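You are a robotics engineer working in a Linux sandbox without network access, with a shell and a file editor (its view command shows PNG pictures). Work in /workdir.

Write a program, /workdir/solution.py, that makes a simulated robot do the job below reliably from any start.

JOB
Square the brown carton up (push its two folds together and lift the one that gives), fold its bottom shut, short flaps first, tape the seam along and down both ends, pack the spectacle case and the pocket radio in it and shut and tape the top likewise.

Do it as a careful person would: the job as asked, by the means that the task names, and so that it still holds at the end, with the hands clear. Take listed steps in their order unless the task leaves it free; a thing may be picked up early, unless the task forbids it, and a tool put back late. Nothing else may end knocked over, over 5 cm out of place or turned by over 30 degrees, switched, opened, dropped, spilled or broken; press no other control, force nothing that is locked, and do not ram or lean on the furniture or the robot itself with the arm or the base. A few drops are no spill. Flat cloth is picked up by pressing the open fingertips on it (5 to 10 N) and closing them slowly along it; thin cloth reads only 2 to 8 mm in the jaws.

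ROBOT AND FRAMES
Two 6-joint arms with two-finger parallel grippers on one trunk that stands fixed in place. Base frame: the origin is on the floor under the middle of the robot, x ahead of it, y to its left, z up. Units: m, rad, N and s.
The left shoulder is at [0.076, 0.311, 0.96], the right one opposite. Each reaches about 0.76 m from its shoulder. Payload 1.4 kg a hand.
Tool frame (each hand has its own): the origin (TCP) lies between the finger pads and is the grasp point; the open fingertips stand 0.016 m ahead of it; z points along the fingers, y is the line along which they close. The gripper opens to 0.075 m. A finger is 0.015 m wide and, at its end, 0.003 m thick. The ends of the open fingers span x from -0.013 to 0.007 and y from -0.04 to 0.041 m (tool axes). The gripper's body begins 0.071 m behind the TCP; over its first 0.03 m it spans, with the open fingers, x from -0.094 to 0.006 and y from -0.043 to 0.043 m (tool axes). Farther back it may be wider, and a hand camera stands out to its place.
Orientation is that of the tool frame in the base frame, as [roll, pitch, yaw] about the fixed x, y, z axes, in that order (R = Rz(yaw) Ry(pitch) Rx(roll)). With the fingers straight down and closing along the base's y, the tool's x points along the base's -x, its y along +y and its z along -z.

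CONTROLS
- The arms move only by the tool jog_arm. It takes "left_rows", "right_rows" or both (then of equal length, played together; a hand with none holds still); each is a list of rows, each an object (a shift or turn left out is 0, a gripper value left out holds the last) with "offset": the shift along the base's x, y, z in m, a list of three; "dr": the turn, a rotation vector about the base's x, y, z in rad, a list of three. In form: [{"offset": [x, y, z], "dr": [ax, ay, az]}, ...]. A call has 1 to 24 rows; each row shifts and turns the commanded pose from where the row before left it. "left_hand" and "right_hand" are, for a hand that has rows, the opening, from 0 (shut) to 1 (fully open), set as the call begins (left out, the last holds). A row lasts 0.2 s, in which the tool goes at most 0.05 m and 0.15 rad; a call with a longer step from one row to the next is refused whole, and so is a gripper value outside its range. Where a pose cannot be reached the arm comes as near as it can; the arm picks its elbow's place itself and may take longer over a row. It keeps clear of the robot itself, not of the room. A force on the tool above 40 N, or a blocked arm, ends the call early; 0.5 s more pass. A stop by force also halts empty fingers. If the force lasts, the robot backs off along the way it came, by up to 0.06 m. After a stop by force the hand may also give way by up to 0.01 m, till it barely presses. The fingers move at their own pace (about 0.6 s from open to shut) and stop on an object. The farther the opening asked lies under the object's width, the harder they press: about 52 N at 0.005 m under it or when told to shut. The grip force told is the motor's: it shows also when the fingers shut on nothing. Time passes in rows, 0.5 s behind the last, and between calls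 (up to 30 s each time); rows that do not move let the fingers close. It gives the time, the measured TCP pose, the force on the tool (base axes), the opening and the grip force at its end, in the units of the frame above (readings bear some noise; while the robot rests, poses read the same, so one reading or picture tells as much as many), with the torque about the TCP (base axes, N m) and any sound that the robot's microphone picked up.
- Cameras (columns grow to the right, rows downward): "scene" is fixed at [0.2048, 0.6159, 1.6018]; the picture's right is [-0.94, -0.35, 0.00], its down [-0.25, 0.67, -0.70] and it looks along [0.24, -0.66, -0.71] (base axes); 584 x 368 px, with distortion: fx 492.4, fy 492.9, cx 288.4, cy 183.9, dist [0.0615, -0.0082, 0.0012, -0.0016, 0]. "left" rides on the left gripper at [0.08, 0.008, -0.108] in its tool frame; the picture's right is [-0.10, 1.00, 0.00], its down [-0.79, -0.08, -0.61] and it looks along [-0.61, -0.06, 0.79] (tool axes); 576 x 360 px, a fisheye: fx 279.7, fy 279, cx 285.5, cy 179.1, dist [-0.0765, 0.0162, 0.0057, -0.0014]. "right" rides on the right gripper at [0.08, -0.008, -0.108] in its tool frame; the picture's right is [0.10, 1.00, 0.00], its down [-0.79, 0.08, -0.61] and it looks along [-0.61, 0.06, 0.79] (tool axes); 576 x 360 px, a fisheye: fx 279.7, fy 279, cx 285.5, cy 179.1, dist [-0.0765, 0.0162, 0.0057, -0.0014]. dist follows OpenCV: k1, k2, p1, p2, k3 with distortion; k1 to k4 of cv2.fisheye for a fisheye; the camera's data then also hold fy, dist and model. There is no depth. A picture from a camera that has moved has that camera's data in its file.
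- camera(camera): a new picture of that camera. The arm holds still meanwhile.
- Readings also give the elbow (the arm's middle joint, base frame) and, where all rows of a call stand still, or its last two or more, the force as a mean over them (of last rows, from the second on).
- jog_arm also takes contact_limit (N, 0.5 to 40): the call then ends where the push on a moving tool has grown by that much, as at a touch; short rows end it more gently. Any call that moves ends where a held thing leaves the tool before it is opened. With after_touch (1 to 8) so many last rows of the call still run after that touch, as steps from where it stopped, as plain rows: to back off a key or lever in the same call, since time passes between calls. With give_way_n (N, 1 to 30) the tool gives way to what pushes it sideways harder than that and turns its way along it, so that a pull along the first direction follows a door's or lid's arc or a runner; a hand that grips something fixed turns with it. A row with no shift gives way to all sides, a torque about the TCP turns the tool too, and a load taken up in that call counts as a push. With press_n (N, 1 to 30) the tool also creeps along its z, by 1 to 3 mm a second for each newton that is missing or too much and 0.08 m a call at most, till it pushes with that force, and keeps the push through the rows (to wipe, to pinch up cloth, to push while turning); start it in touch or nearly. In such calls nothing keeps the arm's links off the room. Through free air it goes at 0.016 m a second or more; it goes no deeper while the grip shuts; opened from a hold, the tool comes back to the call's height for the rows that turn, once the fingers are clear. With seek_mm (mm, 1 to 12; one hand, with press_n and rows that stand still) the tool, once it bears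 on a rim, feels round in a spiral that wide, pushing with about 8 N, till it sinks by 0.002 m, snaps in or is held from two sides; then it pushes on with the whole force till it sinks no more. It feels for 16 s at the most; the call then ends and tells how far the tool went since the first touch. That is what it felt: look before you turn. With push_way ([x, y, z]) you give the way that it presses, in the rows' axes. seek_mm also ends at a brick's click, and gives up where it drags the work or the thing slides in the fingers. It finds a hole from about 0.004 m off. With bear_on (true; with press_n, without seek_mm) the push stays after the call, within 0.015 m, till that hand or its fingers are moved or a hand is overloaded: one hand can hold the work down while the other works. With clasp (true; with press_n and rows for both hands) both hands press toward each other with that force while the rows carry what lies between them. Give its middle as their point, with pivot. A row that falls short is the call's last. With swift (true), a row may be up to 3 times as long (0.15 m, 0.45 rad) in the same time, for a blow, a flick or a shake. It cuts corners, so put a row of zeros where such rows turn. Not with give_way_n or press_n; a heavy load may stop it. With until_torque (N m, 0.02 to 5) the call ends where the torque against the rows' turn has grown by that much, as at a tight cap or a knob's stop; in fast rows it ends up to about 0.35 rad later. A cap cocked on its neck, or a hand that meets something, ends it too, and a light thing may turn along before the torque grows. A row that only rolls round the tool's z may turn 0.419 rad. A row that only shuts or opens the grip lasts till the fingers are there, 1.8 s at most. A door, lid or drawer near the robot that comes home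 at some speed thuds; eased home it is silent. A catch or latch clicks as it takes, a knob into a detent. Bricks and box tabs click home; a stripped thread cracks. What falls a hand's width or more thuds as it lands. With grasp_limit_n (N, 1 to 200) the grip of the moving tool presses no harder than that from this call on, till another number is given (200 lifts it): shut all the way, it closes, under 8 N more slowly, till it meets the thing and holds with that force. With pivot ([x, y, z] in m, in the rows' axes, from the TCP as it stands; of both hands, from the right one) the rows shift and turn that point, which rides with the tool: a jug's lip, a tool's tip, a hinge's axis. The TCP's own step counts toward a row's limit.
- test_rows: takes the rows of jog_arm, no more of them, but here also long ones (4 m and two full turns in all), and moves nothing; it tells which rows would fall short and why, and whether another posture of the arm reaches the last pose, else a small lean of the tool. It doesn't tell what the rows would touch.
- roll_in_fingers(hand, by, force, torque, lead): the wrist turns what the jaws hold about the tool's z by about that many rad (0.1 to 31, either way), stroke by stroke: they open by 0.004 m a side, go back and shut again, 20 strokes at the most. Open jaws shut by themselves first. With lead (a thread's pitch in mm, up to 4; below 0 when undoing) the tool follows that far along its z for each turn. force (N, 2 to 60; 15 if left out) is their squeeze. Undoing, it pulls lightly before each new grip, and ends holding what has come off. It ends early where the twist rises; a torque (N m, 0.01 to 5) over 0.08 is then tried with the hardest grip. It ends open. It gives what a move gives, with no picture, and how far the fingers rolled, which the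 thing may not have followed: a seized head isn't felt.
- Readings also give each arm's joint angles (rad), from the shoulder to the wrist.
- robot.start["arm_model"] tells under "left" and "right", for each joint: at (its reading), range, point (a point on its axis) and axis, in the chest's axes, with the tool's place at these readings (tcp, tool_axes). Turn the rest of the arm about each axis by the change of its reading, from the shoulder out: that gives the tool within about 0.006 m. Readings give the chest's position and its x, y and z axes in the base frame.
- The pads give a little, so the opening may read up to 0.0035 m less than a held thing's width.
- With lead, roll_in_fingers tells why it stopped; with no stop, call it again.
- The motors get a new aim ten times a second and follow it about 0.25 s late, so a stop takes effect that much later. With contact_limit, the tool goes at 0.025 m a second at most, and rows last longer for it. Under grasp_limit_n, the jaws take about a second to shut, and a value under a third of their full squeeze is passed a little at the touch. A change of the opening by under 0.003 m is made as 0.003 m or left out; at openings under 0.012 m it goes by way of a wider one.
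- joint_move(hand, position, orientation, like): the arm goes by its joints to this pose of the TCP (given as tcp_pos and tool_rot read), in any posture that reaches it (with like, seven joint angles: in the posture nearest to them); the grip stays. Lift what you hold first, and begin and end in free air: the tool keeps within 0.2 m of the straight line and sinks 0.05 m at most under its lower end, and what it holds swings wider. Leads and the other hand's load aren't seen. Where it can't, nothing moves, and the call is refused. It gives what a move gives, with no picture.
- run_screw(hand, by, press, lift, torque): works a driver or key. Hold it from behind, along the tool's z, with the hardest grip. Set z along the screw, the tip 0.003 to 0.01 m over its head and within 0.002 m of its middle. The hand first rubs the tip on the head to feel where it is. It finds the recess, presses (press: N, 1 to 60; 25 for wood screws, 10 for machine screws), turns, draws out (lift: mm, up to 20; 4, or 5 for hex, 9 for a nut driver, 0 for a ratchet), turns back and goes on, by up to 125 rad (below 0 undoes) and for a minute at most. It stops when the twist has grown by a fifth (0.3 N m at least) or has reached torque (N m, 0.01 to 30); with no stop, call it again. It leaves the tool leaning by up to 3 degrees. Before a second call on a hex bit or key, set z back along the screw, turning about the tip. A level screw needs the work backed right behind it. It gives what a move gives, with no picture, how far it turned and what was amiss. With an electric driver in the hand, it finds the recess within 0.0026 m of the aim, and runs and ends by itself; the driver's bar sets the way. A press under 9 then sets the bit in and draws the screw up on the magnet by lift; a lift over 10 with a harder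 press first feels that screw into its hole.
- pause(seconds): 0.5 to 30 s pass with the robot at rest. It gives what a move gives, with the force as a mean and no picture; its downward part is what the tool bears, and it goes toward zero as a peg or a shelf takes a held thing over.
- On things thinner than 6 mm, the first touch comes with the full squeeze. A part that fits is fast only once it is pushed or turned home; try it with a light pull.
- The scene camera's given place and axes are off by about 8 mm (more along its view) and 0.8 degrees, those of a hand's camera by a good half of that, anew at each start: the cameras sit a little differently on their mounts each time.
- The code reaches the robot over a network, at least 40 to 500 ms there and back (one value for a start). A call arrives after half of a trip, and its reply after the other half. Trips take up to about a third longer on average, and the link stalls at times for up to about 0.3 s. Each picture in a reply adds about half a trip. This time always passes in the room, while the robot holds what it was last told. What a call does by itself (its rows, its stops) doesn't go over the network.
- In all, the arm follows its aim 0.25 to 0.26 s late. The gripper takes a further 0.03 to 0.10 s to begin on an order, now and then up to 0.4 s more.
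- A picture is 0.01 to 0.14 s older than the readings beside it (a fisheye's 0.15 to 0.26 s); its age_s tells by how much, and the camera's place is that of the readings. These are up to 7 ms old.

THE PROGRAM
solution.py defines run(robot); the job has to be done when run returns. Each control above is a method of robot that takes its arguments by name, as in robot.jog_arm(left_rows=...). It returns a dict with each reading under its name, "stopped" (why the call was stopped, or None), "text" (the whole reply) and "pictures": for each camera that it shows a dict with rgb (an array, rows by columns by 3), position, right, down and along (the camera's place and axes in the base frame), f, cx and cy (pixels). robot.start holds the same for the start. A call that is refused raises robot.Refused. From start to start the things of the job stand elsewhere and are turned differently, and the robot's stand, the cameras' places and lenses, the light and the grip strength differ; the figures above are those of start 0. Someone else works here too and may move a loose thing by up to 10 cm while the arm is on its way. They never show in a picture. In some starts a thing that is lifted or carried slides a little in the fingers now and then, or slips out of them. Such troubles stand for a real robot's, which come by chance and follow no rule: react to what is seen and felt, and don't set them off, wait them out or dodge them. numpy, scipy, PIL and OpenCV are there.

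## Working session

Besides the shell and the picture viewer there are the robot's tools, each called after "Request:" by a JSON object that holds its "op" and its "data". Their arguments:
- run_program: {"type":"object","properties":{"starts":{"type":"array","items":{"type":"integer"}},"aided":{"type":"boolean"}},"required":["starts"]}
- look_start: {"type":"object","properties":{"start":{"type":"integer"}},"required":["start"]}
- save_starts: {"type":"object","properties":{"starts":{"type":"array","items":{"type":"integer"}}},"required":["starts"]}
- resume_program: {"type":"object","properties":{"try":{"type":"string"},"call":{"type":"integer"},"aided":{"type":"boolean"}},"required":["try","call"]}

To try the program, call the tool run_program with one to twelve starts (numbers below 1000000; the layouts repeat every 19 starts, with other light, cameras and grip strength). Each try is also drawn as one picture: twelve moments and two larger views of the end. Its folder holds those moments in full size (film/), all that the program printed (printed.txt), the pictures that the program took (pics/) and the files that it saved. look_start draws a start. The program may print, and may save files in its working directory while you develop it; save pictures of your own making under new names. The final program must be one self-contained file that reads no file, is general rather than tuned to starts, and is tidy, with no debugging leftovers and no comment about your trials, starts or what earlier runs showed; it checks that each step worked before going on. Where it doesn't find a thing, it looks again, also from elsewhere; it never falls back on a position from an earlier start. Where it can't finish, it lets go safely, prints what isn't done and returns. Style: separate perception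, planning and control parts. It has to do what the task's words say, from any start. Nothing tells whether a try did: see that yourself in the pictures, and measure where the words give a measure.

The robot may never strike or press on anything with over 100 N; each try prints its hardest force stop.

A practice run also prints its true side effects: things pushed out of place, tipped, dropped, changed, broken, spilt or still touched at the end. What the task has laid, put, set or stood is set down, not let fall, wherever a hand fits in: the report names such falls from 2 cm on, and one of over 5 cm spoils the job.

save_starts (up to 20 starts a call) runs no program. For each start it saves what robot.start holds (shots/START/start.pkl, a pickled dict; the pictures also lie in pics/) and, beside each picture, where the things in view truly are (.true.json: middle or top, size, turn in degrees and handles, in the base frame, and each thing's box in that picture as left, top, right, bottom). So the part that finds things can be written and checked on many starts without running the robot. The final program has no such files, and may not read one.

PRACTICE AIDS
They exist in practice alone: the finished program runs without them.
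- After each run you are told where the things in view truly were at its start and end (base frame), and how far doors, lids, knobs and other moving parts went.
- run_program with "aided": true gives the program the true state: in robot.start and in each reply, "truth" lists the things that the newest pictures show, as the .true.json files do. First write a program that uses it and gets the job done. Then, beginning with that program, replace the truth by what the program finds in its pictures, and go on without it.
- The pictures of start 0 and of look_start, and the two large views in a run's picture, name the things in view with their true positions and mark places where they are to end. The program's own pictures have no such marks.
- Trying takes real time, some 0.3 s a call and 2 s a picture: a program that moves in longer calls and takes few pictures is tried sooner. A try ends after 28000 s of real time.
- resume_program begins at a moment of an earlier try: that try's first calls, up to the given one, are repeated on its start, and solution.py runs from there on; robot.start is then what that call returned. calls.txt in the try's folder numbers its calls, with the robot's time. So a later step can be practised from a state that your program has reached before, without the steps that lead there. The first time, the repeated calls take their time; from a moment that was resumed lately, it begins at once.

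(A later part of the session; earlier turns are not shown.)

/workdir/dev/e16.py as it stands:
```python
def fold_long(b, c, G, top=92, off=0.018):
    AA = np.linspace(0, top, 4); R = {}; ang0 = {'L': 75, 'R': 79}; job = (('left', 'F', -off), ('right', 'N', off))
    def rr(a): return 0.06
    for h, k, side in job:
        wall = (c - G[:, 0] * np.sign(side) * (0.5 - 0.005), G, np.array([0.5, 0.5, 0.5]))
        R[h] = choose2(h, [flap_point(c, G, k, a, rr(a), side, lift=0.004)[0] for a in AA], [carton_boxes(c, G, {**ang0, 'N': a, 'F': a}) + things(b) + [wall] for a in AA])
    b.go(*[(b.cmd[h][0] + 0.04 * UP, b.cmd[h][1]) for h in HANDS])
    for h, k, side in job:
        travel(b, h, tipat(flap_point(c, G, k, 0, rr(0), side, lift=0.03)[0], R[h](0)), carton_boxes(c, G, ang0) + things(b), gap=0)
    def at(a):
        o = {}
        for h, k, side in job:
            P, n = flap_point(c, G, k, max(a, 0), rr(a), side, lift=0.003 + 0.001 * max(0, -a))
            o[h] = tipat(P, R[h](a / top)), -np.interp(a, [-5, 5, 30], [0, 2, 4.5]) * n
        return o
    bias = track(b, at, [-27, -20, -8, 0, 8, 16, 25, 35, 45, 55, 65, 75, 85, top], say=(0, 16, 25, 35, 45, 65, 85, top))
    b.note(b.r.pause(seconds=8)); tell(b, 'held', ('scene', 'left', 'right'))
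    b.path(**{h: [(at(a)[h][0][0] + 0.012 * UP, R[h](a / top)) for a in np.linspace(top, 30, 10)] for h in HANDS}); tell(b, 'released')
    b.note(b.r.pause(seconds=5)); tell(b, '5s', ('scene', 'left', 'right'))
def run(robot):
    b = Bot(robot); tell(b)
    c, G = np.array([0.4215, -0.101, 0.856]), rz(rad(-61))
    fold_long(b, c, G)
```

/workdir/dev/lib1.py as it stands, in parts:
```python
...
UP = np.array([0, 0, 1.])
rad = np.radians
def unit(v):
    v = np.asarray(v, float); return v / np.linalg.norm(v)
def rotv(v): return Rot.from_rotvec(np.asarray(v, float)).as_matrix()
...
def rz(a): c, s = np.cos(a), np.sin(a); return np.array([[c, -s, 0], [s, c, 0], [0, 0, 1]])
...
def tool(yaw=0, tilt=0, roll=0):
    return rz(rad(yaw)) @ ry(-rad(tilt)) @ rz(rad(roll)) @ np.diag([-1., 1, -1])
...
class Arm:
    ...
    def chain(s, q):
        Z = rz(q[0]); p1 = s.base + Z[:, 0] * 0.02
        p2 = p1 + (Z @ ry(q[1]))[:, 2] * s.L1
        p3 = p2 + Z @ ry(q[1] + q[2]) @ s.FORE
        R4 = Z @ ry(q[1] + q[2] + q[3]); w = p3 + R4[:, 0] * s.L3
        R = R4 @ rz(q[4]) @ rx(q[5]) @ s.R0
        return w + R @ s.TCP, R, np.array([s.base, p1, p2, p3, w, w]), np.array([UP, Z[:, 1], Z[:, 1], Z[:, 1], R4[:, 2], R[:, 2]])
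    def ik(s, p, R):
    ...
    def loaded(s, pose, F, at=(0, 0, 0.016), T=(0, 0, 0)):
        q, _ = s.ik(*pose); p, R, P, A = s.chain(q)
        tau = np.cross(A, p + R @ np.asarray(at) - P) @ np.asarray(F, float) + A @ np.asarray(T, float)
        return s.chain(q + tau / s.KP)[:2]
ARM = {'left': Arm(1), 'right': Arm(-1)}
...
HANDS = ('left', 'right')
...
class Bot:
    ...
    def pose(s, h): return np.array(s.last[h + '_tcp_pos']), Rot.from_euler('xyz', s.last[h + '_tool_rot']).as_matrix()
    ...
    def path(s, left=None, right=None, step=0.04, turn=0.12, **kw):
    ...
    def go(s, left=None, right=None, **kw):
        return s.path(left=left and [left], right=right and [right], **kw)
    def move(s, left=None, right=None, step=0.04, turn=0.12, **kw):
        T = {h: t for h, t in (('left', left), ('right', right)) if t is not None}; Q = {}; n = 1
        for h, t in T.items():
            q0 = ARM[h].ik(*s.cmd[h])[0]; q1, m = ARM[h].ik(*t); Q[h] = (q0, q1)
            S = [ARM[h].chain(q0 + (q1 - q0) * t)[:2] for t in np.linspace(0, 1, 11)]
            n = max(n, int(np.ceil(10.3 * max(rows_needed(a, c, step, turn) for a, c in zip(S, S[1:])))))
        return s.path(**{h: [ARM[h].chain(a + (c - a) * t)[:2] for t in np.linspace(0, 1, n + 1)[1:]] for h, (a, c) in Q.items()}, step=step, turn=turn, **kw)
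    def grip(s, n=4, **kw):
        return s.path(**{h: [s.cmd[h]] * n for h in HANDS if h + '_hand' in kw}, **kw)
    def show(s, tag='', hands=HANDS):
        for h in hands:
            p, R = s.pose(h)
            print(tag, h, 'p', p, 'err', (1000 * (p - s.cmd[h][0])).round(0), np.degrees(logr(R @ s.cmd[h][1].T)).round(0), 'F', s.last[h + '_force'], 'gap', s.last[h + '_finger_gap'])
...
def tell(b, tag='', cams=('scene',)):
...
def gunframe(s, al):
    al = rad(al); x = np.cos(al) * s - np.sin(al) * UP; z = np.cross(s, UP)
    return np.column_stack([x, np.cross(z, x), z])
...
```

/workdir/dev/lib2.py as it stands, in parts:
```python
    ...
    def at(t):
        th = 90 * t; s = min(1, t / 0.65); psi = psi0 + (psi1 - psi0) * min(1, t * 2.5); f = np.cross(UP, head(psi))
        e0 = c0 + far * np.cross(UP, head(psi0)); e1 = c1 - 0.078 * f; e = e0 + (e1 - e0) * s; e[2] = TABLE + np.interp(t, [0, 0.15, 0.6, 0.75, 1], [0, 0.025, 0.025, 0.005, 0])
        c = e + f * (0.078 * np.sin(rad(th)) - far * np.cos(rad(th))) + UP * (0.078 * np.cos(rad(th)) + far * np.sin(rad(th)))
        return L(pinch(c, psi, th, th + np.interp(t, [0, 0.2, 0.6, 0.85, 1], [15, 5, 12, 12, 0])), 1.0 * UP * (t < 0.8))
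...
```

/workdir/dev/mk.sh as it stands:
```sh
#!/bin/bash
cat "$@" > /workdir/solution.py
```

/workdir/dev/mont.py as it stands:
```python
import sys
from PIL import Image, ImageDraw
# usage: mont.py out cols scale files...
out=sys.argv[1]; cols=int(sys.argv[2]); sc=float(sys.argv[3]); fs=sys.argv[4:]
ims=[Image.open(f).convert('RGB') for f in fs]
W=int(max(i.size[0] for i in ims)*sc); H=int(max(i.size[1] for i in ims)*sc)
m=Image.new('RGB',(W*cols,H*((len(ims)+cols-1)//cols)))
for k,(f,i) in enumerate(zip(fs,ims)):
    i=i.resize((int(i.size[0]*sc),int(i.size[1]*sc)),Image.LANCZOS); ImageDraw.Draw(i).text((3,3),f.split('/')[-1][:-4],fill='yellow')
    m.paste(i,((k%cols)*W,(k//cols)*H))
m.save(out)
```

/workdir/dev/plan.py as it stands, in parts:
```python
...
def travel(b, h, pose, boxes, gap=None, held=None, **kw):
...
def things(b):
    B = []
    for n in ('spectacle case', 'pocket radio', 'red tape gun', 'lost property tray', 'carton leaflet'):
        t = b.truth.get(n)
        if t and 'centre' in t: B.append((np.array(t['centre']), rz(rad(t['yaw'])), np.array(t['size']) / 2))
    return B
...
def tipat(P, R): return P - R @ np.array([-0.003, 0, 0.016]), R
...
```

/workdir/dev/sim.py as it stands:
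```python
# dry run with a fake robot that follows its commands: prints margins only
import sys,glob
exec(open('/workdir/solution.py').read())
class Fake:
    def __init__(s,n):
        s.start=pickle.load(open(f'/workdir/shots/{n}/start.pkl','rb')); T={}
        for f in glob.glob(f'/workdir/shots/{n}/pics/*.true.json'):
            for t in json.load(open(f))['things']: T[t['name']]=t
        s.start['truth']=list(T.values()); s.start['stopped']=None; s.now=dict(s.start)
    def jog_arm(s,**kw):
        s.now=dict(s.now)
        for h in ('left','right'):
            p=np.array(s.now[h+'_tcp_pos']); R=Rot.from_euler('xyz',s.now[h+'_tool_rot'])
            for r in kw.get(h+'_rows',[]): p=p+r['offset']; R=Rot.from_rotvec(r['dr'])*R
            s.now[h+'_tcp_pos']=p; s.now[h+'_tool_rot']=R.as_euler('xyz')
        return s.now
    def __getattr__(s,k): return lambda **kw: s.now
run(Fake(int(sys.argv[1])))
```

Request:
{"op": "resume_program", "data": {"try": "030_start11", "call": 85, "aided": true}}

```text
start 11: the program ran to its end; ended at 238 s after 40 calls; force stops 0; side effects: none; picture: runs/032_start11/film.png
truly, at the start (base frame, m): brown carton middle [0.494, -0.051, 0.737], turned -87.0 degrees; spectacle case middle [0.577, 0.24, 0.757], turned 114.0 degrees; brown carton inside top [0.455, -0.053, 0.813], turned -87.0 degrees; pocket radio middle [0.546, 0.316, 0.77], turned -160.0 degrees; brown carton back bottom flap middle [0.418, -0.205, 0.746], turned to 0.0 degrees (shut 90.0, open 0.0); red tape gun middle [0.56, -0.484, 0.764], turned 4.0 degrees; brown carton back wall middle [0.502, -0.201, 0.746], turned to 178.0 degrees (shut 90.0, open 0.0); brown carton back top flap middle [0.586, -0.197, 0.746], turned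 to 0.0 degrees (shut 90.0, open 0.0)
truly, at the end (base frame, m): brown carton middle [0.352, -0.134, 0.856], turned -61.0 degrees; spectacle case middle [0.577, 0.24, 0.757], turned 114.0 degrees; pocket radio middle [0.546, 0.316, 0.77], turned -160.0 degrees; brown carton left bottom flap middle [0.383, -0.035, 0.898], turned to 91.0 degrees (shut 90.0, open 0.0); brown carton right bottom flap middle [0.458, -0.162, 0.901], turned to 86.3 degrees (shut 90.0, open 0.0); brown carton left wall middle [0.366, -0.001, 0.856], turned to 87.4 degrees (shut 90.0, open 0.0); brown carton right wall middle [0.476, -0.196, 0.856], turned to 87.4 degrees (shut 90.0, open 0.0); brown carton back bottom flap middle [0.489, -0.064, 0.94], turned to 1.1 degrees (shut 90.0, open 0.0); brown carton front bottom flap middle [0.353, -0.134, 0.94], turned to 0.3 degrees (shut 90.0, open 0.0); brown carton back wall middle [0.489, -0.064, 0.856], turned to 92.6 degrees (shut 90.0, open 0.0); brown carton left top flap middle [0.366, -0.002, 0.777], turned to 1.1 degrees (shut 90.0, open 0.0); brown carton right top flap middle [0.476, -0.196, 0.777], turned to -0.1 degrees (shut 90.0, open 0.0); brown carton back top flap middle [0.489, -0.064, 0.773], turned to 0.6 degrees (shut 90.0, open 0.0); brown carton front top flap middle [0.353, -0.134, 0.773], turned to 0.6 degrees (shut 90.0, open 0.0); red tape gun middle [0.56, -0.484, 0.764], turned 4.0 degrees; lost property tray middle [0.562, 0.277, 0.742], turned 112.0 degrees
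truly, parts that move: brown carton back bottom flap turns from 90 (shut) to 0 (open) degrees: 0 at the start, -0.7 to 1.1 on the way, 1.1 at the end; brown carton back wall turns from 90 (shut) to 0 (open) degrees: 178 at the start, 92.5 to 178 on the way, 92.6 at the end; brown carton back top flap turns from 90 (shut) to 0 (open) degrees: 0 at the start, 0 to 0.9 on the way, 0.6 at the end; brown carton right bottom flap turns from 90 (shut) to 0 (open) degrees: 79 at the start, 79 to 129.7 on the way, 86.3 at the end; brown carton left bottom flap turns from 90 (shut) to 0 (open) degrees: 72.7 at the start, 72.7 to 149.6 on the way, 91 at the end; brown carton front bottom flap turns from 90 (shut) to 0 (open) degrees: 0.3 at the start, 0.3 to 0.3 on the way, 0.3 at the end; brown carton right wall turns from 90 (shut) to 0 (open) degrees: 87.5 at the start, 87.2 to 87.5 on the way, 87.4 at the end; brown carton left wall turns from 90 (shut) to 0 (open) degrees: 87.5 at the start, 87.2 to 87.5 on the way, 87.4 at the end
[] t=143 c=[0.353, -0.135, 0.856] yaw=-61.0 tilt=90 rbf=79 lbf=73 lw=88 F [0.3, -1.9, 0.6] [-0.8, 0.1, -0.4]
choose left margin [0.36 0.25 0.14 0.04] clear [ 1.7  0.7  0.1 -0. ] z [-0.12 -0.62 -0.77] [-0.34 -0.26 -0.9 ] x [ 0.75  0.45 -0.48] [ 0.83  0.37 -0.42]
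choose right margin [0.39 0.5  0.56 0.59] clear [1.1 0.6 0.3 0.2] z [-0.01  0.78 -0.62] [ 0.02  0.54 -0.84] x [-0.97 -0.17 -0.2 ] [-0.95 -0.25 -0.19]
[0.85] t=156 c=[0.353, -0.134, 0.856] yaw=-61.0 tilt=90 rbf=120 lbf=141 lw=87 F [-3.5, 2.8, 4.9] [2.8, -0.7, 2.2]
[1.00] t=159 c=[0.353, -0.134, 0.856] yaw=-61.0 tilt=90 rbf=128 lbf=149 lw=87 F [0.5, -0.9, 10.7] [-1.6, -0.2, 2.4]
[held] t=161 c=[0.353, -0.134, 0.856] yaw=-61.0 tilt=90 rbf=128 lbf=149 lw=87 F [-0.1, 0.1, 11.9] [-0.5, 0.0, 1.3]
[released] t=164 c=[0.353, -0.134, 0.856] yaw=-61.0 tilt=90 lbf=89 rbf=86 lw=87 F [2.1, -2.2, 1.0] [-2.9, 2.0, -0.3]
[0.85] t=170 c=[0.353, -0.134, 0.856] yaw=-61.0 tilt=90 rbf=121 lbf=141 lw=87 F [2.6, -3.1, 5.9] [0.6, 0.4, 0.8]
[1.00] t=173 c=[0.353, -0.134, 0.856] yaw=-61.0 tilt=90 rbf=129 lbf=149 lw=87 F [-0.9, -0.2, 12.3] [-0.5, 1.8, 2.5]
[held] t=175 c=[0.353, -0.134, 0.856] yaw=-61.0 tilt=90 rbf=129 lbf=149 lw=87 F [-0.6, -0.5, 10.6] [-0.6, 0.1, 1.7]
[released] t=178 c=[0.353, -0.134, 0.856] yaw=-61.0 tilt=90 lbf=90 rbf=86 lw=87 F [2.8, -3.5, -0.7] [-6.0, 1.5, -1.2]
[0.85] t=184 c=[0.353, -0.134, 0.856] yaw=-61.0 tilt=90 rbf=121 lbf=141 lw=87 F [-0.2, 0.2, 4.6] [-1.8, 0.2, 2.2]
[1.00] t=187 c=[0.353, -0.133, 0.856] yaw=-61.0 tilt=90 rbf=130 lbf=150 lw=87 F [-3.7, 2.8, 10.4] [-3.8, 0.4, 2.1]
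[held] t=213 c=[0.353, -0.133, 0.856] yaw=-61.0 tilt=90 rbf=130 lbf=150 lw=87 F [-1.2, 0.4, 11.0] [-1.6, 0.0, 1.6]
[released] t=216 c=[0.352, -0.134, 0.856] yaw=-61.0 tilt=90 lbf=91 rbf=86 lw=87 F [-0.7, -0.3, -0.2] [-1.6, 1.6, -0.2]
[20s] t=237 c=[0.352, -0.134, 0.856] yaw=-61.0 tilt=90 lbf=91 rbf=86 lw=87 F [0.6, -1.0, 0.9] [-0.4, -0.1, -1.1]
```

```bash
cd /workdir/dev
tail -1 ../runs/032_start11/calls.txt; sed -i "s/ang0 = {'L': 75, 'R': 79}/ang0 = {'L': 90, 'R': 86}/; s/np.array(\[0.4215, -0.101, 0.856\])/np.array([0.421, -0.099, 0.856])/" e16.py; ./mk.sh lib1.py lib2.py plan.py e16.py; python sim.py 11 | grep -a -i -E "margin|error|route"
```

```text
125 237.5 s camera
choose left margin [0.43 0.57 0.71 0.85] clear [1.2 1.3 1.3 1.2] z [-0.13 -0.92 -0.38] [ 0.12 -0.86 -0.49] x [ 0.1   0.37 -0.93] [ 0.16  0.51 -0.85]
choose right margin [0.24 0.25 0.27 0.29] clear [0.4 0.6 0.6 0.4] z [-0.16  0.83 -0.54] [-0.23  0.54 -0.81] x [0.04 0.55 0.83] [0.06 0.84 0.54]
```

Request:
{"op": "resume_program", "data": {"try": "032_start11", "call": 125, "aided": true}}

```text
start 11: the program ran to its end; ended at 290 s after 35 calls; force stops 0; side effects: none; picture: runs/033_start11/film.png
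truly, at the start (base frame, m): brown carton middle [0.494, -0.051, 0.737], turned -87.0 degrees; spectacle case middle [0.577, 0.24, 0.757], turned 114.0 degrees; brown carton inside top [0.455, -0.053, 0.813], turned -87.0 degrees; pocket radio middle [0.546, 0.316, 0.77], turned -160.0 degrees; brown carton back bottom flap middle [0.418, -0.205, 0.746], turned to 0.0 degrees (shut 90.0, open 0.0); red tape gun middle [0.56, -0.484, 0.764], turned 4.0 degrees; brown carton back wall middle [0.502, -0.201, 0.746], turned to 178.0 degrees (shut 90.0, open 0.0); brown carton back top flap middle [0.586, -0.197, 0.746], turned to 0.0 degrees (shut 90.0, open 0.0)
truly, at the end (base frame, m): brown carton middle [0.35, -0.143, 0.856], turned -56.0 degrees; spectacle case middle [0.577, 0.24, 0.757], turned 114.0 degrees; brown carton inside top [0.414, -0.1, 0.896], turned -56.0 degrees; pocket radio middle [0.546, 0.316, 0.77], turned -160.0 degrees; brown carton front bottom flap middle [0.376, -0.126, 0.925], turned to 53.1 degrees (shut 90.0, open 0.0); brown carton back bottom flap middle [0.456, -0.08, 0.925], turned to 53.1 degrees (shut 90.0, open 0.0); brown carton right bottom flap middle [0.458, -0.163, 0.899], turned to 88.8 degrees (shut 90.0, open 0.0); brown carton left bottom flap middle [0.374, -0.042, 0.898], turned to 90.9 degrees (shut 90.0, open 0.0); brown carton back wall middle [0.482, -0.063, 0.856], turned to 92.6 degrees (shut 90.0, open 0.0); brown carton left wall middle [0.354, -0.01, 0.856], turned to 87.4 degrees (shut 90.0, open 0.0); brown carton right wall middle [0.478, -0.196, 0.856], turned to 87.4 degrees (shut 90.0, open 0.0); brown carton back top flap middle [0.48, -0.064, 0.773], turned to 1.9 degrees (shut 90.0, open 0.0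); brown carton front top flap middle [0.35, -0.143, 0.773], turned to -0.0 degrees (shut 90.0, open 0.0); brown carton left top flap middle [0.354, -0.01, 0.777], turned to 1.1 degrees (shut 90.0, open 0.0); lost property tray middle [0.562, 0.277, 0.742], turned 112.0 degrees; red tape gun middle [0.56, -0.484, 0.764], turned 4.0 degrees
truly, parts that move: brown carton back bottom flap turns from 90 (shut) to 0 (open) degrees: 0 at the start, -0.7 to 90.3 on the way, 53.1 at the end; brown carton back wall turns from 90 (shut) to 0 (open) degrees: 178 at the start, 91.9 to 178 on the way, 92.6 at the end; brown carton back top flap turns from 90 (shut) to 0 (open) degrees: 0 at the start, -1.9 to 3 on the way, 1.9 at the end; brown carton right bottom flap turns from 90 (shut) to 0 (open) degrees: 79 at the start, 79 to 129.7 on the way, 88.8 at the end; brown carton left bottom flap turns from 90 (shut) to 0 (open) degrees: 72.7 at the start, 72.7 to 149.6 on the way, 90.9 at the end; brown carton front bottom flap turns from 90 (shut) to 0 (open) degrees: 0.3 at the start, 0.3 to 90.3 on the way, 53.1 at the end; brown carton right wall turns from 90 (shut) to 0 (open) degrees: 87.5 at the start, 87.2 to 88.1 on the way, 87.4 at the end; brown carton left wall turns from 90 (shut) to 0 (open) degrees: 87.5 at the start, 87.2 to 88.1 on the way, 87.4 at the end
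[] t=238 c=[0.352, -0.134, 0.856] yaw=-61.0 tilt=90 lbf=91 rbf=86 lw=87 F [0.5, -1.4, 0.5] [-1.3, 0.1, 0.0]
choose left margin [0.43 0.57 0.71 0.85] clear [1.2 1.3 1.3 1.2] z [-0.13 -0.92 -0.38] [ 0.12 -0.86 -0.49] x [ 0.1   0.37 -0.93] [ 0.16  0.51 -0.85]
choose right margin [0.24 0.25 0.27 0.29] clear [0.4 0.6 0.6 0.4] z [-0.16  0.83 -0.54] [-0.23  0.54 -0.81] x [0.04 0.55 0.83] [0.06 0.84 0.54]
[0.00] t=252 c=[0.352, -0.134, 0.856] yaw=-60.0 tilt=90 lbf=91 rbf=86 lw=88 F [2.0, 0.5, 0.4] [-1.0, -0.3, 0.0]
[16.00] t=256 c=[0.354, -0.134, 0.856] yaw=-60.0 tilt=90 kbf=8 fbf=12 lbf=91 rbf=86 lw=88 F [5.1, 2.6, 2.1] [-4.5, -3.4, 0.6]
[25.00] t=258 c=[0.354, -0.134, 0.856] yaw=-60.0 tilt=90 kbf=13 fbf=19 rbf=87 lbf=91 lw=88 F [8.6, 3.4, 2.9] [-6.0, -3.5, 2.2]
[35.00] t=259 c=[0.353, -0.135, 0.856] yaw=-60.0 tilt=90 kbf=20 fbf=30 rbf=87 lbf=91 lw=88 F [5.3, 5.0, 4.3] [-2.0, -5.0, 3.6]
[45.00] t=261 c=[0.351, -0.136, 0.856] yaw=-60.0 tilt=90 kbf=24 fbf=44 rbf=87 lbf=91 lw=88 ktf=-2 ftf=3 F [7.3, 5.9, 4.4] [-7.7, -2.3, 3.4]
[65.00] t=264 c=[0.349, -0.143, 0.856] yaw=-56.0 tilt=90 fbf=69 kbf=75 lbf=91 rbf=89 lw=88 ktf=2 F [1.7, 1.1, 5.1] [1.2, -0.5, 4.7]
[85.00] t=267 c=[0.351, -0.142, 0.856] yaw=-56.0 tilt=90 kbf=90 fbf=84 lbf=91 rbf=90 lw=88 ktf=3 F [0.8, -0.8, 6.6] [-1.6, 1.7, 4.4]
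[92.00] t=269 c=[0.35, -0.143, 0.856] yaw=-56.0 tilt=90 kbf=90 fbf=90 rbf=90 lbf=91 lw=88 ktf=3 F [-0.1, -0.4, 7.9] [2.8, -0.2, 5.4]
[held] t=278 c=[0.35, -0.143, 0.856] yaw=-56.0 tilt=90 kbf=90 fbf=90 rbf=90 lbf=91 lw=88 ktf=3 F [0.5, -0.2, 6.7] [-0.6, 0.2, 5.0]
[released] t=283 c=[0.35, -0.143, 0.856] yaw=-56.0 tilt=90 fbf=53 kbf=53 rbf=89 lbf=91 lw=87 ktf=2 F [-2.3, 0.7, 0.0] [1.0, 0.8, 1.5]
[5s] t=289 c=[0.35, -0.143, 0.856] yaw=-56.0 tilt=90 fbf=53 kbf=53 rbf=89 lbf=91 lw=87 ktf=2 F [-1.8, 0.5, 0.2] [0.7, -0.6, -0.3]
```

```bash
cd /workdir/dev; tail -1 ../runs/033_start11/calls.txt; cat > lib3.py <<'E'
GUN = np.array([(x, -0.018, z, 0.014) for x in (-0.143, -0.11, -0.075, -0.04) for z in (-0.012, 0.012)] + [(0.036 + 0.028 * np.cos(a), 0.009 + 0.028 * np.sin(a), 0, 0.031) for a in np.arange(6) * np.pi / 3]
               + [(x, y, z, 0.013) for x, y in ((0.141, -0.05), (0.118, -0.03), (0.095, -0.02)) for z in (-0.017, 0.017)])
BETA, GRIP = 20, np.array([-0.075, -0.018, -0.008]); ROLLER = np.array([0.141, -0.05, 0])
def in_tool(P): return (np.asarray(P) - GRIP) @ tool(0, BETA, 180)
def held(): return np.column_stack([in_tool(GUN[:, :3]), GUN[:, 3]])
def gun_truth(b):
    g = b.truth['red tape gun']; G = rz(rad(g['yaw'])); return np.array(g['centre']) + G @ GRIP, G
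def fetch_gun(b, obst, hd=70):
    H, G = gun_truth(b); R = G @ tool(0, 20)
    travel(b, 'right', (H + 0.09 * UP, R), obst + things(b), gap=0.055); b.go(right=(H, R), step=0.02); b.grip(right_hand=0)
    R2 = tool(hd, 20)
    b.go(right=(H + 0.015 * UP, R), step=0.008); b.go(right=(H + 0.015 * UP, R2)); b.go(right=(H, R2), step=0.008); b.grip(right_hand=0.7)
    b.go(right=(H + 0.08 * UP, R2), step=0.02); tell(b, 'turned', ('scene', 'right')); H, G = gun_truth(b); R3 = G @ tool(0, BETA, 180)
    b.move(right=(H + 0.08 * UP, R3)); b.go(right=(H, R3), step=0.02); b.grip(right_hand=0); b.show('grasp', ['right'])
    b.go(right=(H + 0.12 * UP, R3), step=0.02)
def gun_at(roller, s, al, F=np.zeros(3)):
    G = gunframe(s, al); com = roller + G @ (np.array([0.01, 0, 0]) - ROLLER); W = 5 * UP
    return (roller + G @ (GRIP - ROLLER), G @ tool(0, BETA, 180)), W + F, np.cross(com - roller, W), in_tool(ROLLER)
def gun_check(b, s, tag=''):
    p, R = b.pose('right'); g = b.truth['red tape gun']; c, H = np.array(g['centre']), np.array(g['handles'][0])
    G = R @ tool(0, BETA, 180).T; d0 = G @ [0.094, 0.018, 0]; d1 = c - H; G = rotv(np.cross(unit(d0), unit(d1))) @ G; B = np.column_stack([s, np.cross(UP, s), UP])
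    print('   gun', tag, 'read roller', (p + R @ in_tool(ROLLER)).round(3), 'true-read', (1000 * (c + G @ ROLLER - p - R @ in_tool(ROLLER)) @ B).round(0), 'handle', (1000 * (H - p - R @ in_tool([-0.094, -0.018, 0])) @ B).round(0), g['yaw'], g['tilt'])
def track(b, at, AA, per=3, gain=0.8, bias=None, say=None, **kw):
    """at(a) -> {hand: (pose, force[, torque, point])}; integral action in joint space between calls"""
    bias = bias if bias is not None else {}; lim = np.array([4, 4, 4, 10, 10, 10]) / 100
    for a0, a1 in zip(AA, AA[1:]):
        P = {}
        for a in np.linspace(a0, a1, per + 1)[1:]:
            for h, (pose, F, *more) in at(a).items():
                T, pt = more or (np.zeros(3), (0, 0, 0.016))
                P.setdefault(h, []).append(ARM[h].chain(ARM[h].ik(*ARM[h].loaded(pose, F, pt, T))[0] + bias.setdefault(h, np.zeros(6)))[:2])
        ok = b.path(**P, step=0.02, **kw); o = []
        for h, (pose, F, *more) in at(a1).items():
            m = b.pose(h); e = ARM[h].ik(*pose)[0] - ARM[h].ik(*m)[0]; pt = np.array(more[1] if more else (0, 0, 0.016))
            bias[h] = np.clip(bias[h] + gain * e, -lim, lim)
            o += [h[0], (1000 * (m[0] + m[1] @ pt - pose[0] - pose[1] @ pt)).round(0), b.last[h + '_force']]
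        VERB and print('  a=%.2f' % a1, *o)
        if say and a1 in say: tell(b, '%.2f' % a1)
        if not ok: return None
    return bias
E
cat > e18.py <<'E'
VERB = True
def run(robot):
    b = Bot(robot); tell(b)
    c, G = np.array([0.416, -0.103, 0.856]), rz(rad(-56)); s = G[:, 0]; top = c + 0.049 * UP; box_ = [(c, G, np.array([0.115, 0.08, 0.125]))]
    b.go(*[(b.cmd[h][0] + 0.04 * UP - 0.03 * b.cmd[h][1][:, 2], b.cmd[h][1]) for h in HANDS])
    RL = tool(-56, 50)
    fetch_gun(b, box_)
    travel(b, 'left', tipat(top - 0.075 * s + 0.07 * UP, RL), box_ + things(b), gap=0.05)
    track(b, lambda z: {'left': (tipat(top - 0.075 * s + z * UP, RL), -np.interp(z, [0, 0.01, 0.035], [13, 8, 0]) * UP)}, [0.07, 0.045, 0.03, 0.02, 0.01, 0.002]); tell(b, 'hold', ('scene', 'left'))
    del b.truth['red tape gun']
    start = top + 0.1253 * s - 0.045 * UP
    travel(b, 'right', gun_at(start + 0.05 * s + 0.03 * UP, s, 80)[0], box_ + things(b), held=held())
    bias = track(b, lambda t: {'right': gun_at(start + (0.05 - 0.025 * t) * s + 0.03 * (1 - t) * UP, s, 80)}, [0, 0.5, 1, 1]); tell(b, 'near', ('scene', 'left', 'right')); gun_check(b, s)
E
./mk.sh lib1.py lib2.py plan.py lib3.py e18.py; python sim.py 11 | grep -a -i -E "margin|error|route"
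```

```text
160 289.9 s camera
LOW MARGIN {'left': -0.06, 'right': 0.02}
LOW MARGIN {'right': -0.46}
LOW MARGIN {'right': -0.46}
LOW MARGIN {'right': -0.46}
LOW MARGIN {'right': -0.46}
LOW MARGIN {'right': -0.36}
```

Request:
{"op": "resume_program", "data": {"try": "033_start11", "call": 160, "aided": true}}

```text
start 11: the program ran to its end; ended at 344 s after 32 calls; force stops 0; side effects: carton back bottom is still touched; carton front bottom is still touched; tape gun is still touched; picture: runs/034_start11/film.png
truly, at the start (base frame, m): brown carton middle [0.494, -0.051, 0.737], turned -87.0 degrees; spectacle case middle [0.577, 0.24, 0.757], turned 114.0 degrees; brown carton inside top [0.455, -0.053, 0.813], turned -87.0 degrees; pocket radio middle [0.546, 0.316, 0.77], turned -160.0 degrees; brown carton back bottom flap middle [0.418, -0.205, 0.746], turned to 0.0 degrees (shut 90.0, open 0.0); red tape gun middle [0.56, -0.484, 0.764], turned 4.0 degrees; brown carton back wall middle [0.502, -0.201, 0.746], turned to 178.0 degrees (shut 90.0, open 0.0); brown carton back top flap middle [0.586, -0.197, 0.746], turned to 0.0 degrees (shut 90.0, open 0.0)
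truly, at the end (base frame, m): brown carton middle [0.344, -0.141, 0.856], turned -56.0 degrees; spectacle case middle [0.577, 0.24, 0.757], turned 114.0 degrees; brown carton inside top [0.405, -0.097, 0.898], turned -56.0 degrees; pocket radio middle [0.546, 0.316, 0.77], turned -160.0 degrees; brown carton left bottom flap middle [0.365, -0.039, 0.896], turned to 90.9 degrees (shut 90.0, open 0.0); brown carton left wall middle [0.348, -0.008, 0.853], turned to 87.4 degrees (shut 90.0, open 0.0); brown carton front bottom flap middle [0.373, -0.118, 0.904], turned to 88.9 degrees (shut 90.0, open 0.0); brown carton back bottom flap middle [0.441, -0.081, 0.906], turned to 90.3 degrees (shut 90.0, open 0.0); red tape gun middle [0.512, -0.246, 1.01], turned -58.0 degrees; brown carton back wall middle [0.475, -0.061, 0.862], turned to 92.6 degrees (shut 90.0, open 0.0); brown carton left top flap middle [0.352, -0.01, 0.774], turned to 1.2 degrees (shut 90.0, open 0.0); brown carton right bottom flap middle [0.449, -0.16, 0.904], turned to 90.0 degrees (shut 90.0, open 0.0); brown carton back top flap middle [0.479, -0.064, 0.778], turned to 1.5 degrees (shut 90.0, open 0.0); brown carton front top flap middle [0.348, -0.143, 0.773], turned to 0.0 degrees (shut 90.0, open 0.0); brown carton right wall middle [0.471, -0.194, 0.865], turned to 87.4 degrees (shut 90.0, open 0.0); brown carton right top flap middle [0.475, -0.196, 0.785], turned to -0.1 degrees (shut 90.0, open 0.0)
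truly, parts that move: brown carton back bottom flap turns from 90 (shut) to 0 (open) degrees: 0 at the start, 0 to 90.3 on the way, 90.3 at the end; brown carton back wall turns from 90 (shut) to 0 (open) degrees: 178 at the start, 91.9 to 178 on the way, 92.6 at the end; brown carton back top flap turns from 90 (shut) to 0 (open) degrees: 0 at the start, -1.9 to 3 on the way, 1.5 at the end; brown carton left bottom flap turns from 90 (shut) to 0 (open) degrees: 91 at the start, 90.9 to 91 on the way, 90.9 at the end; brown carton right bottom flap turns from 90 (shut) to 0 (open) degrees: 86.3 at the start, 86.3 to 90 on the way, 90 at the end; brown carton left wall turns from 90 (shut) to 0 (open) degrees: 87.4 at the start, 87.4 to 88.1 on the way, 87.4 at the end; brown carton right wall turns from 90 (shut) to 0 (open) degrees: 87.4 at the start, 87.4 to 88.1 on the way, 87.4 at the end; brown carton front bottom flap turns from 90 (shut) to 0 (open) degrees: 0.3 at the start, 0.3 to 90.3 on the way, 88.9 at the end
[] t=290 c=[0.35, -0.143, 0.856] yaw=-56.0 tilt=90 fbf=53 kbf=53 rbf=89 lbf=91 lw=87 ktf=2 F [-1.0, 1.1, -0.5] [1.0, -0.2, -0.3]
LOW MARGIN {'left': 0.53, 'right': -0.07}
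STOP None s far as the arm can: row 2 (row 2: joint 4 at its end (1 is at the shoulder); short by 0.013 m and 0.0 rad)']
[turned] t=309 c=[0.35, -0.143, 0.856] yaw=-56.0 tilt=90 kbf=53 lbf=91 fbf=53 rbf=89 lw=87 ktf=2 F [-0.2, -0.7, 0.1] [1.4, -0.7, 0.4]
grasp right p [ 0.4929 -0.5116  0.7614] err [ 3. -1.  5.] [-0. -1.  0.] F [0.0, 0.1, 1.1] gap 0.0218
  a=0.04 l [-3. -1.  7.] [-0.3, 0.3, 0.4]
  a=0.03 l [ 3. -3.  8.] [-1.9, 1.5, 1.5]
  a=0.02 l [-1. -0. -1.] [-0.2, 0.4, 8.2]
  a=0.01 l [-1.  1. -2.] [0.3, -1.5, 9.6]
  a=0.00 l [-0. -1.  3.] [-0.6, 0.1, 13.6]
[hold] t=332 c=[0.344, -0.141, 0.856] yaw=-56.0 tilt=88 lbf=91 lw=87 fbf=89 kbf=90 F [-0.6, 0.1, 13.6] [-0.7, 0.4, -4.6]
  a=0.50 r [ 8. -3.  7.] [3.8, -0.7, -2.5]
  a=1.00 r [ 3. -1.  2.] [2.5, -1.0, -2.9]
  a=1.00 r [-0.  2.  2.] [1.1, 0.3, -4.1]
[near] t=343 c=[0.344, -0.141, 0.856] yaw=-56.0 tilt=88 lbf=91 lw=87 fbf=89 kbf=90 rbf=90 F [-1.1, 0.7, 13.7] [1.1, 0.3, -4.1]
   gun  read roller [ 0.5   -0.226  0.862] true-read [-3. -3.  1.] handle [-1.  1.  0.] -58.0 90
```

```bash
cd /workdir; python dev/mont.py pics/m.png 3 1.0 $(ls runs/034_start11/pics/*.png | tail -6); tail -1 runs/034_start11/calls.txt
```

```text
192 344.0 s camera
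```

View /workdir/pics/m.png

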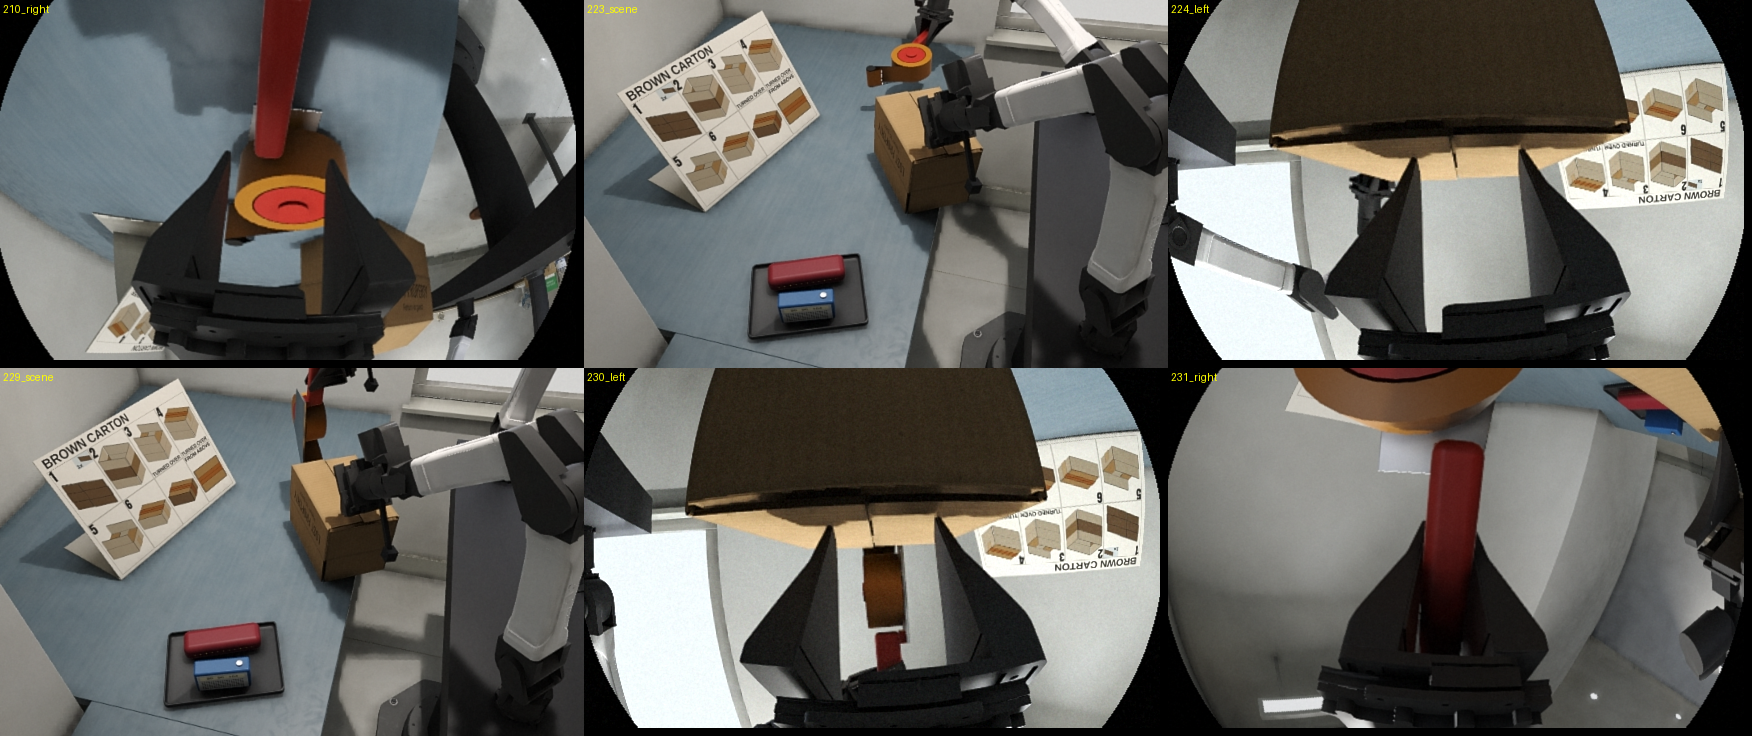

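```bash
cd /workdir/dev; cat > e19.py <<'E'
VERB = True
def seam(top, s, t, low=0.045, r=0.012, L=0.1133):
    """roller centre and outward normal at arc length t from the start"""
    q = np.pi / 2 * r; a = rad(np.interp(t, [low, low + q, low + q + 2 * L, low + 2 * q + 2 * L], [0, 90, 90, 180])); n = np.cos(a) * s + np.sin(a) * UP
    return top + s * (L - np.clip(t - low - q, 0, 2 * L)) + UP * (min(t - low, 0) - max(t - low - 2 * q - 2 * L, 0)) + r * n, n
def run(robot):
    b = Bot(robot); tell(b)
    c, G = np.array([0.4095, -0.101, 0.860]), rz(rad(-56)); s = G[:, 0]; top = c + 0.049 * UP
    def at(t):
        P, n = seam(top, s, max(t, 0)); F = np.interp(t, [-0.01, 0], [0, 4])
        return {'right': gun_at(P - min(t, 0) * s, s, np.interp(t, [0.04, 0.15], [80, 60]), -F * n)}
    bias = track(b, at, [-0.03, -0.025, -0.012, -0.004, 0, 0]); tell(b, 'touch', ('scene', 'left')); gun_check(b, s)
    track(b, at, [0, 0.015, 0.03, 0.045, 0.055, 0.064, 0.08], bias=bias); tell(b, 'edge', ('scene', 'left')); gun_check(b, s)
    track(b, at, [0.08, 0.10, 0.12, 0.14], bias=bias); tell(b, 'top', ('scene', 'left')); gun_check(b, s); print(b.last['text'][-600:])
E
./mk.sh lib1.py lib2.py plan.py lib3.py e19.py; python sim.py 11 | grep -a -i -E "margin|error|route"
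```

```text
(no output)
```

Request:
{"op": "resume_program", "data": {"try": "034_start11", "call": 192, "aided": true}}

```text
start 11: the program ran to its end; ended at 367 s after 21 calls; force stops 0; side effects: carton back bottom is still touched; carton front bottom is still touched; tape gun is still touched; picture: runs/035_start11/film.png
truly, at the start (base frame, m): brown carton middle [0.494, -0.051, 0.737], turned -87.0 degrees; spectacle case middle [0.577, 0.24, 0.757], turned 114.0 degrees; brown carton inside top [0.455, -0.053, 0.813], turned -87.0 degrees; pocket radio middle [0.546, 0.316, 0.77], turned -160.0 degrees; brown carton back bottom flap middle [0.418, -0.205, 0.746], turned to 0.0 degrees (shut 90.0, open 0.0); red tape gun middle [0.56, -0.484, 0.764], turned 4.0 degrees; brown carton back wall middle [0.502, -0.201, 0.746], turned to 178.0 degrees (shut 90.0, open 0.0); brown carton back top flap middle [0.586, -0.197, 0.746], turned to 0.0 degrees (shut 90.0, open 0.0)
truly, at the end (base frame, m): brown carton middle [0.343, -0.14, 0.856], turned -57.0 degrees; spectacle case middle [0.577, 0.24, 0.757], turned 114.0 degrees; brown carton inside top [0.405, -0.097, 0.898], turned -57.0 degrees; pocket radio middle [0.546, 0.316, 0.77], turned -160.0 degrees; brown carton left bottom flap middle [0.365, -0.039, 0.896], turned to 90.9 degrees (shut 90.0, open 0.0); brown carton left wall middle [0.348, -0.007, 0.854], turned to 87.4 degrees (shut 90.0, open 0.0); brown carton front bottom flap middle [0.373, -0.118, 0.904], turned to 89.2 degrees (shut 90.0, open 0.0); brown carton back bottom flap middle [0.441, -0.082, 0.905], turned to 90.3 degrees (shut 90.0, open 0.0); red tape gun middle [0.415, -0.111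, 1.076], turned -55.0 degrees; brown carton back wall middle [0.475, -0.062, 0.861], turned to 92.6 degrees (shut 90.0, open 0.0); brown carton left top flap middle [0.352, -0.01, 0.774], turned to 1.5 degrees (shut 90.0, open 0.0); brown carton back top flap middle [0.478, -0.064, 0.777], turned to 1.5 degrees (shut 90.0, open 0.0); brown carton front top flap middle [0.347, -0.142, 0.773], turned to 0.0 degrees (shut 90.0, open 0.0); lost property tray middle [0.562, 0.277, 0.742], turned 112.0 degrees
truly, parts that move: brown carton back bottom flap turns from 90 (shut) to 0 (open) degrees: 0 at the start, 0 to 90.3 on the way, 90.3 at the end; brown carton back wall turns from 90 (shut) to 0 (open) degrees: 178 at the start, 92.6 to 178 on the way, 92.6 at the end; brown carton back top flap turns from 90 (shut) to 0 (open) degrees: 0 at the start, 0 to 1.9 on the way, 1.5 at the end; brown carton front bottom flap turns from 90 (shut) to 0 (open) degrees: 53.1 at the start, 53.1 to 89.4 on the way, 89.2 at the end; brown carton right bottom flap turns from 90 (shut) to 0 (open) degrees: 88.8 at the start, 88.8 to 90 on the way, 90 at the end; brown carton left bottom flap turns from 90 (shut) to 0 (open) degrees: 90.9 at the start, 90.9 to 90.9 on the way, 90.9 at the end; brown carton left wall turns from 90 (shut) to 0 (open) degrees: 87.4 at the start, 87.4 to 87.4 on the way, 87.4 at the end; brown carton right wall turns from 90 (shut) to 0 (open) degrees: 87.4 at the start, 87.4 to 87.4 on the way, 87.4 at the end
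[] t=344 c=[0.344, -0.141, 0.856] yaw=-56.0 tilt=88 lbf=91 lw=87 fbf=89 kbf=90 rbf=90 F [-0.5, 1.2, 13.6] [1.0, -0.5, -4.0]
  a=-0.03 r [47.  1. 39.] [2.2, -0.9, -3.2]
  a=-0.01 r [14. -2. 16.] [0.3, -0.2, -4.1]
  a=-0.00 r [-2.  6.  6.] [5.0, -2.4, -1.7]
  a=0.00 r [-1.  4.  5.] [1.6, -3.3, -3.0]
  a=0.00 r [-1.  3.  5.] [1.6, -1.7, -3.8]
[touch] t=352 c=[0.342, -0.14, 0.856] yaw=-57.0 tilt=88 lbf=91 lw=87 kbf=90 fbf=89 rbf=90 F [-0.8, 0.7, 14.0] [1.6, -1.7, -3.8]
   gun  read roller [ 0.479 -0.202  0.869] true-read [ 3. -3.  1.] handle [-0.  0.  1.] -55.0 90
  a=0.01 r [-5.  2. -2.] [0.2, -2.2, -5.6]
  a=0.03 r [-5.  3.  2.] [0.6, -1.8, -7.3]
  a=0.04 r [-2.  5. -1.] [0.1, -2.3, -5.4]
  a=0.06 r [-14.  -8. -16.] [2.4, -0.6, -1.9]
  a=0.06 r [ -3. -19. -13.] [0.6, 0.2, -3.3]
  a=0.08 r [ 5. -6.  1.] [-0.2, -0.5, -3.6]
[edge] t=361 c=[0.344, -0.141, 0.856] yaw=-57.0 tilt=89 lbf=91 lw=87 fbf=89 kbf=90 rbf=90 F [-0.5, 0.3, 13.2] [-0.2, -0.5, -3.6]
   gun  read roller [ 0.469 -0.188  0.922] true-read [-4. -2.  0.] handle [-2. -0.  0.] -58.0 90
  a=0.10 r [-0. -3.  0.] [1.9, 1.3, -1.0]
  a=0.12 r [ 2. -3.  0.] [2.6, 1.1, -3.0]
  a=0.14 r [ 4. -1.  7.] [-0.1, 0.2, -3.1]
[top] t=366 c=[0.343, -0.14, 0.856] yaw=-57.0 tilt=88 lbf=91 lw=87 fbf=89 kbf=90 rbf=90 F [-0.8, 0.3, 13.8] [-0.1, 0.2, -3.1]
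   gun  read roller [ 0.434 -0.133  0.928] true-read [-2. -3.  1.] handle [-4. -1. -0.] -55.0 91
eft_grasp_force: 0.1
left_joint angles: [0.782, 0.188, 0.0, 2.1, -0.03, 1.422, -0.131]
left_elbow: [0.109, 0.251, 1.219]
right_tcp_pos: [0.3946, -0.0659, 1.132]
right_tool_rot: [-2.101, 0.968, -1.595]
right_force: [-0.1, 0.2, -3.1]
right_ft_torque: [0.23, 0.19, 0.09]
right_finger_gap: 0.0218
right_grasp_force: 55.0
right_joint angles: [0.794, -0.271, 0.0, 1.986, 0.166, 1.922, -0.426]
right_elbow: [0.0242, -0.3361, 1.2141]
right joints allow a turn about the tool's z of: [2.443, -1.571]
chest position: [-0.0002, 0.0, 0.9601]
chest axes: [[1.0, 0.0, 0.0001], [0.0, 1.0, 0.0], [-0.0001, 0.0, 1.0]]
```

```bash
cd /workdir; python dev/mont.py pics/m.png 3 1.1 $(ls runs/035_start11/pics/*.png | tail -6); tail -1 runs/035_start11/calls.txt
```

```text
213 366.9 s camera
```

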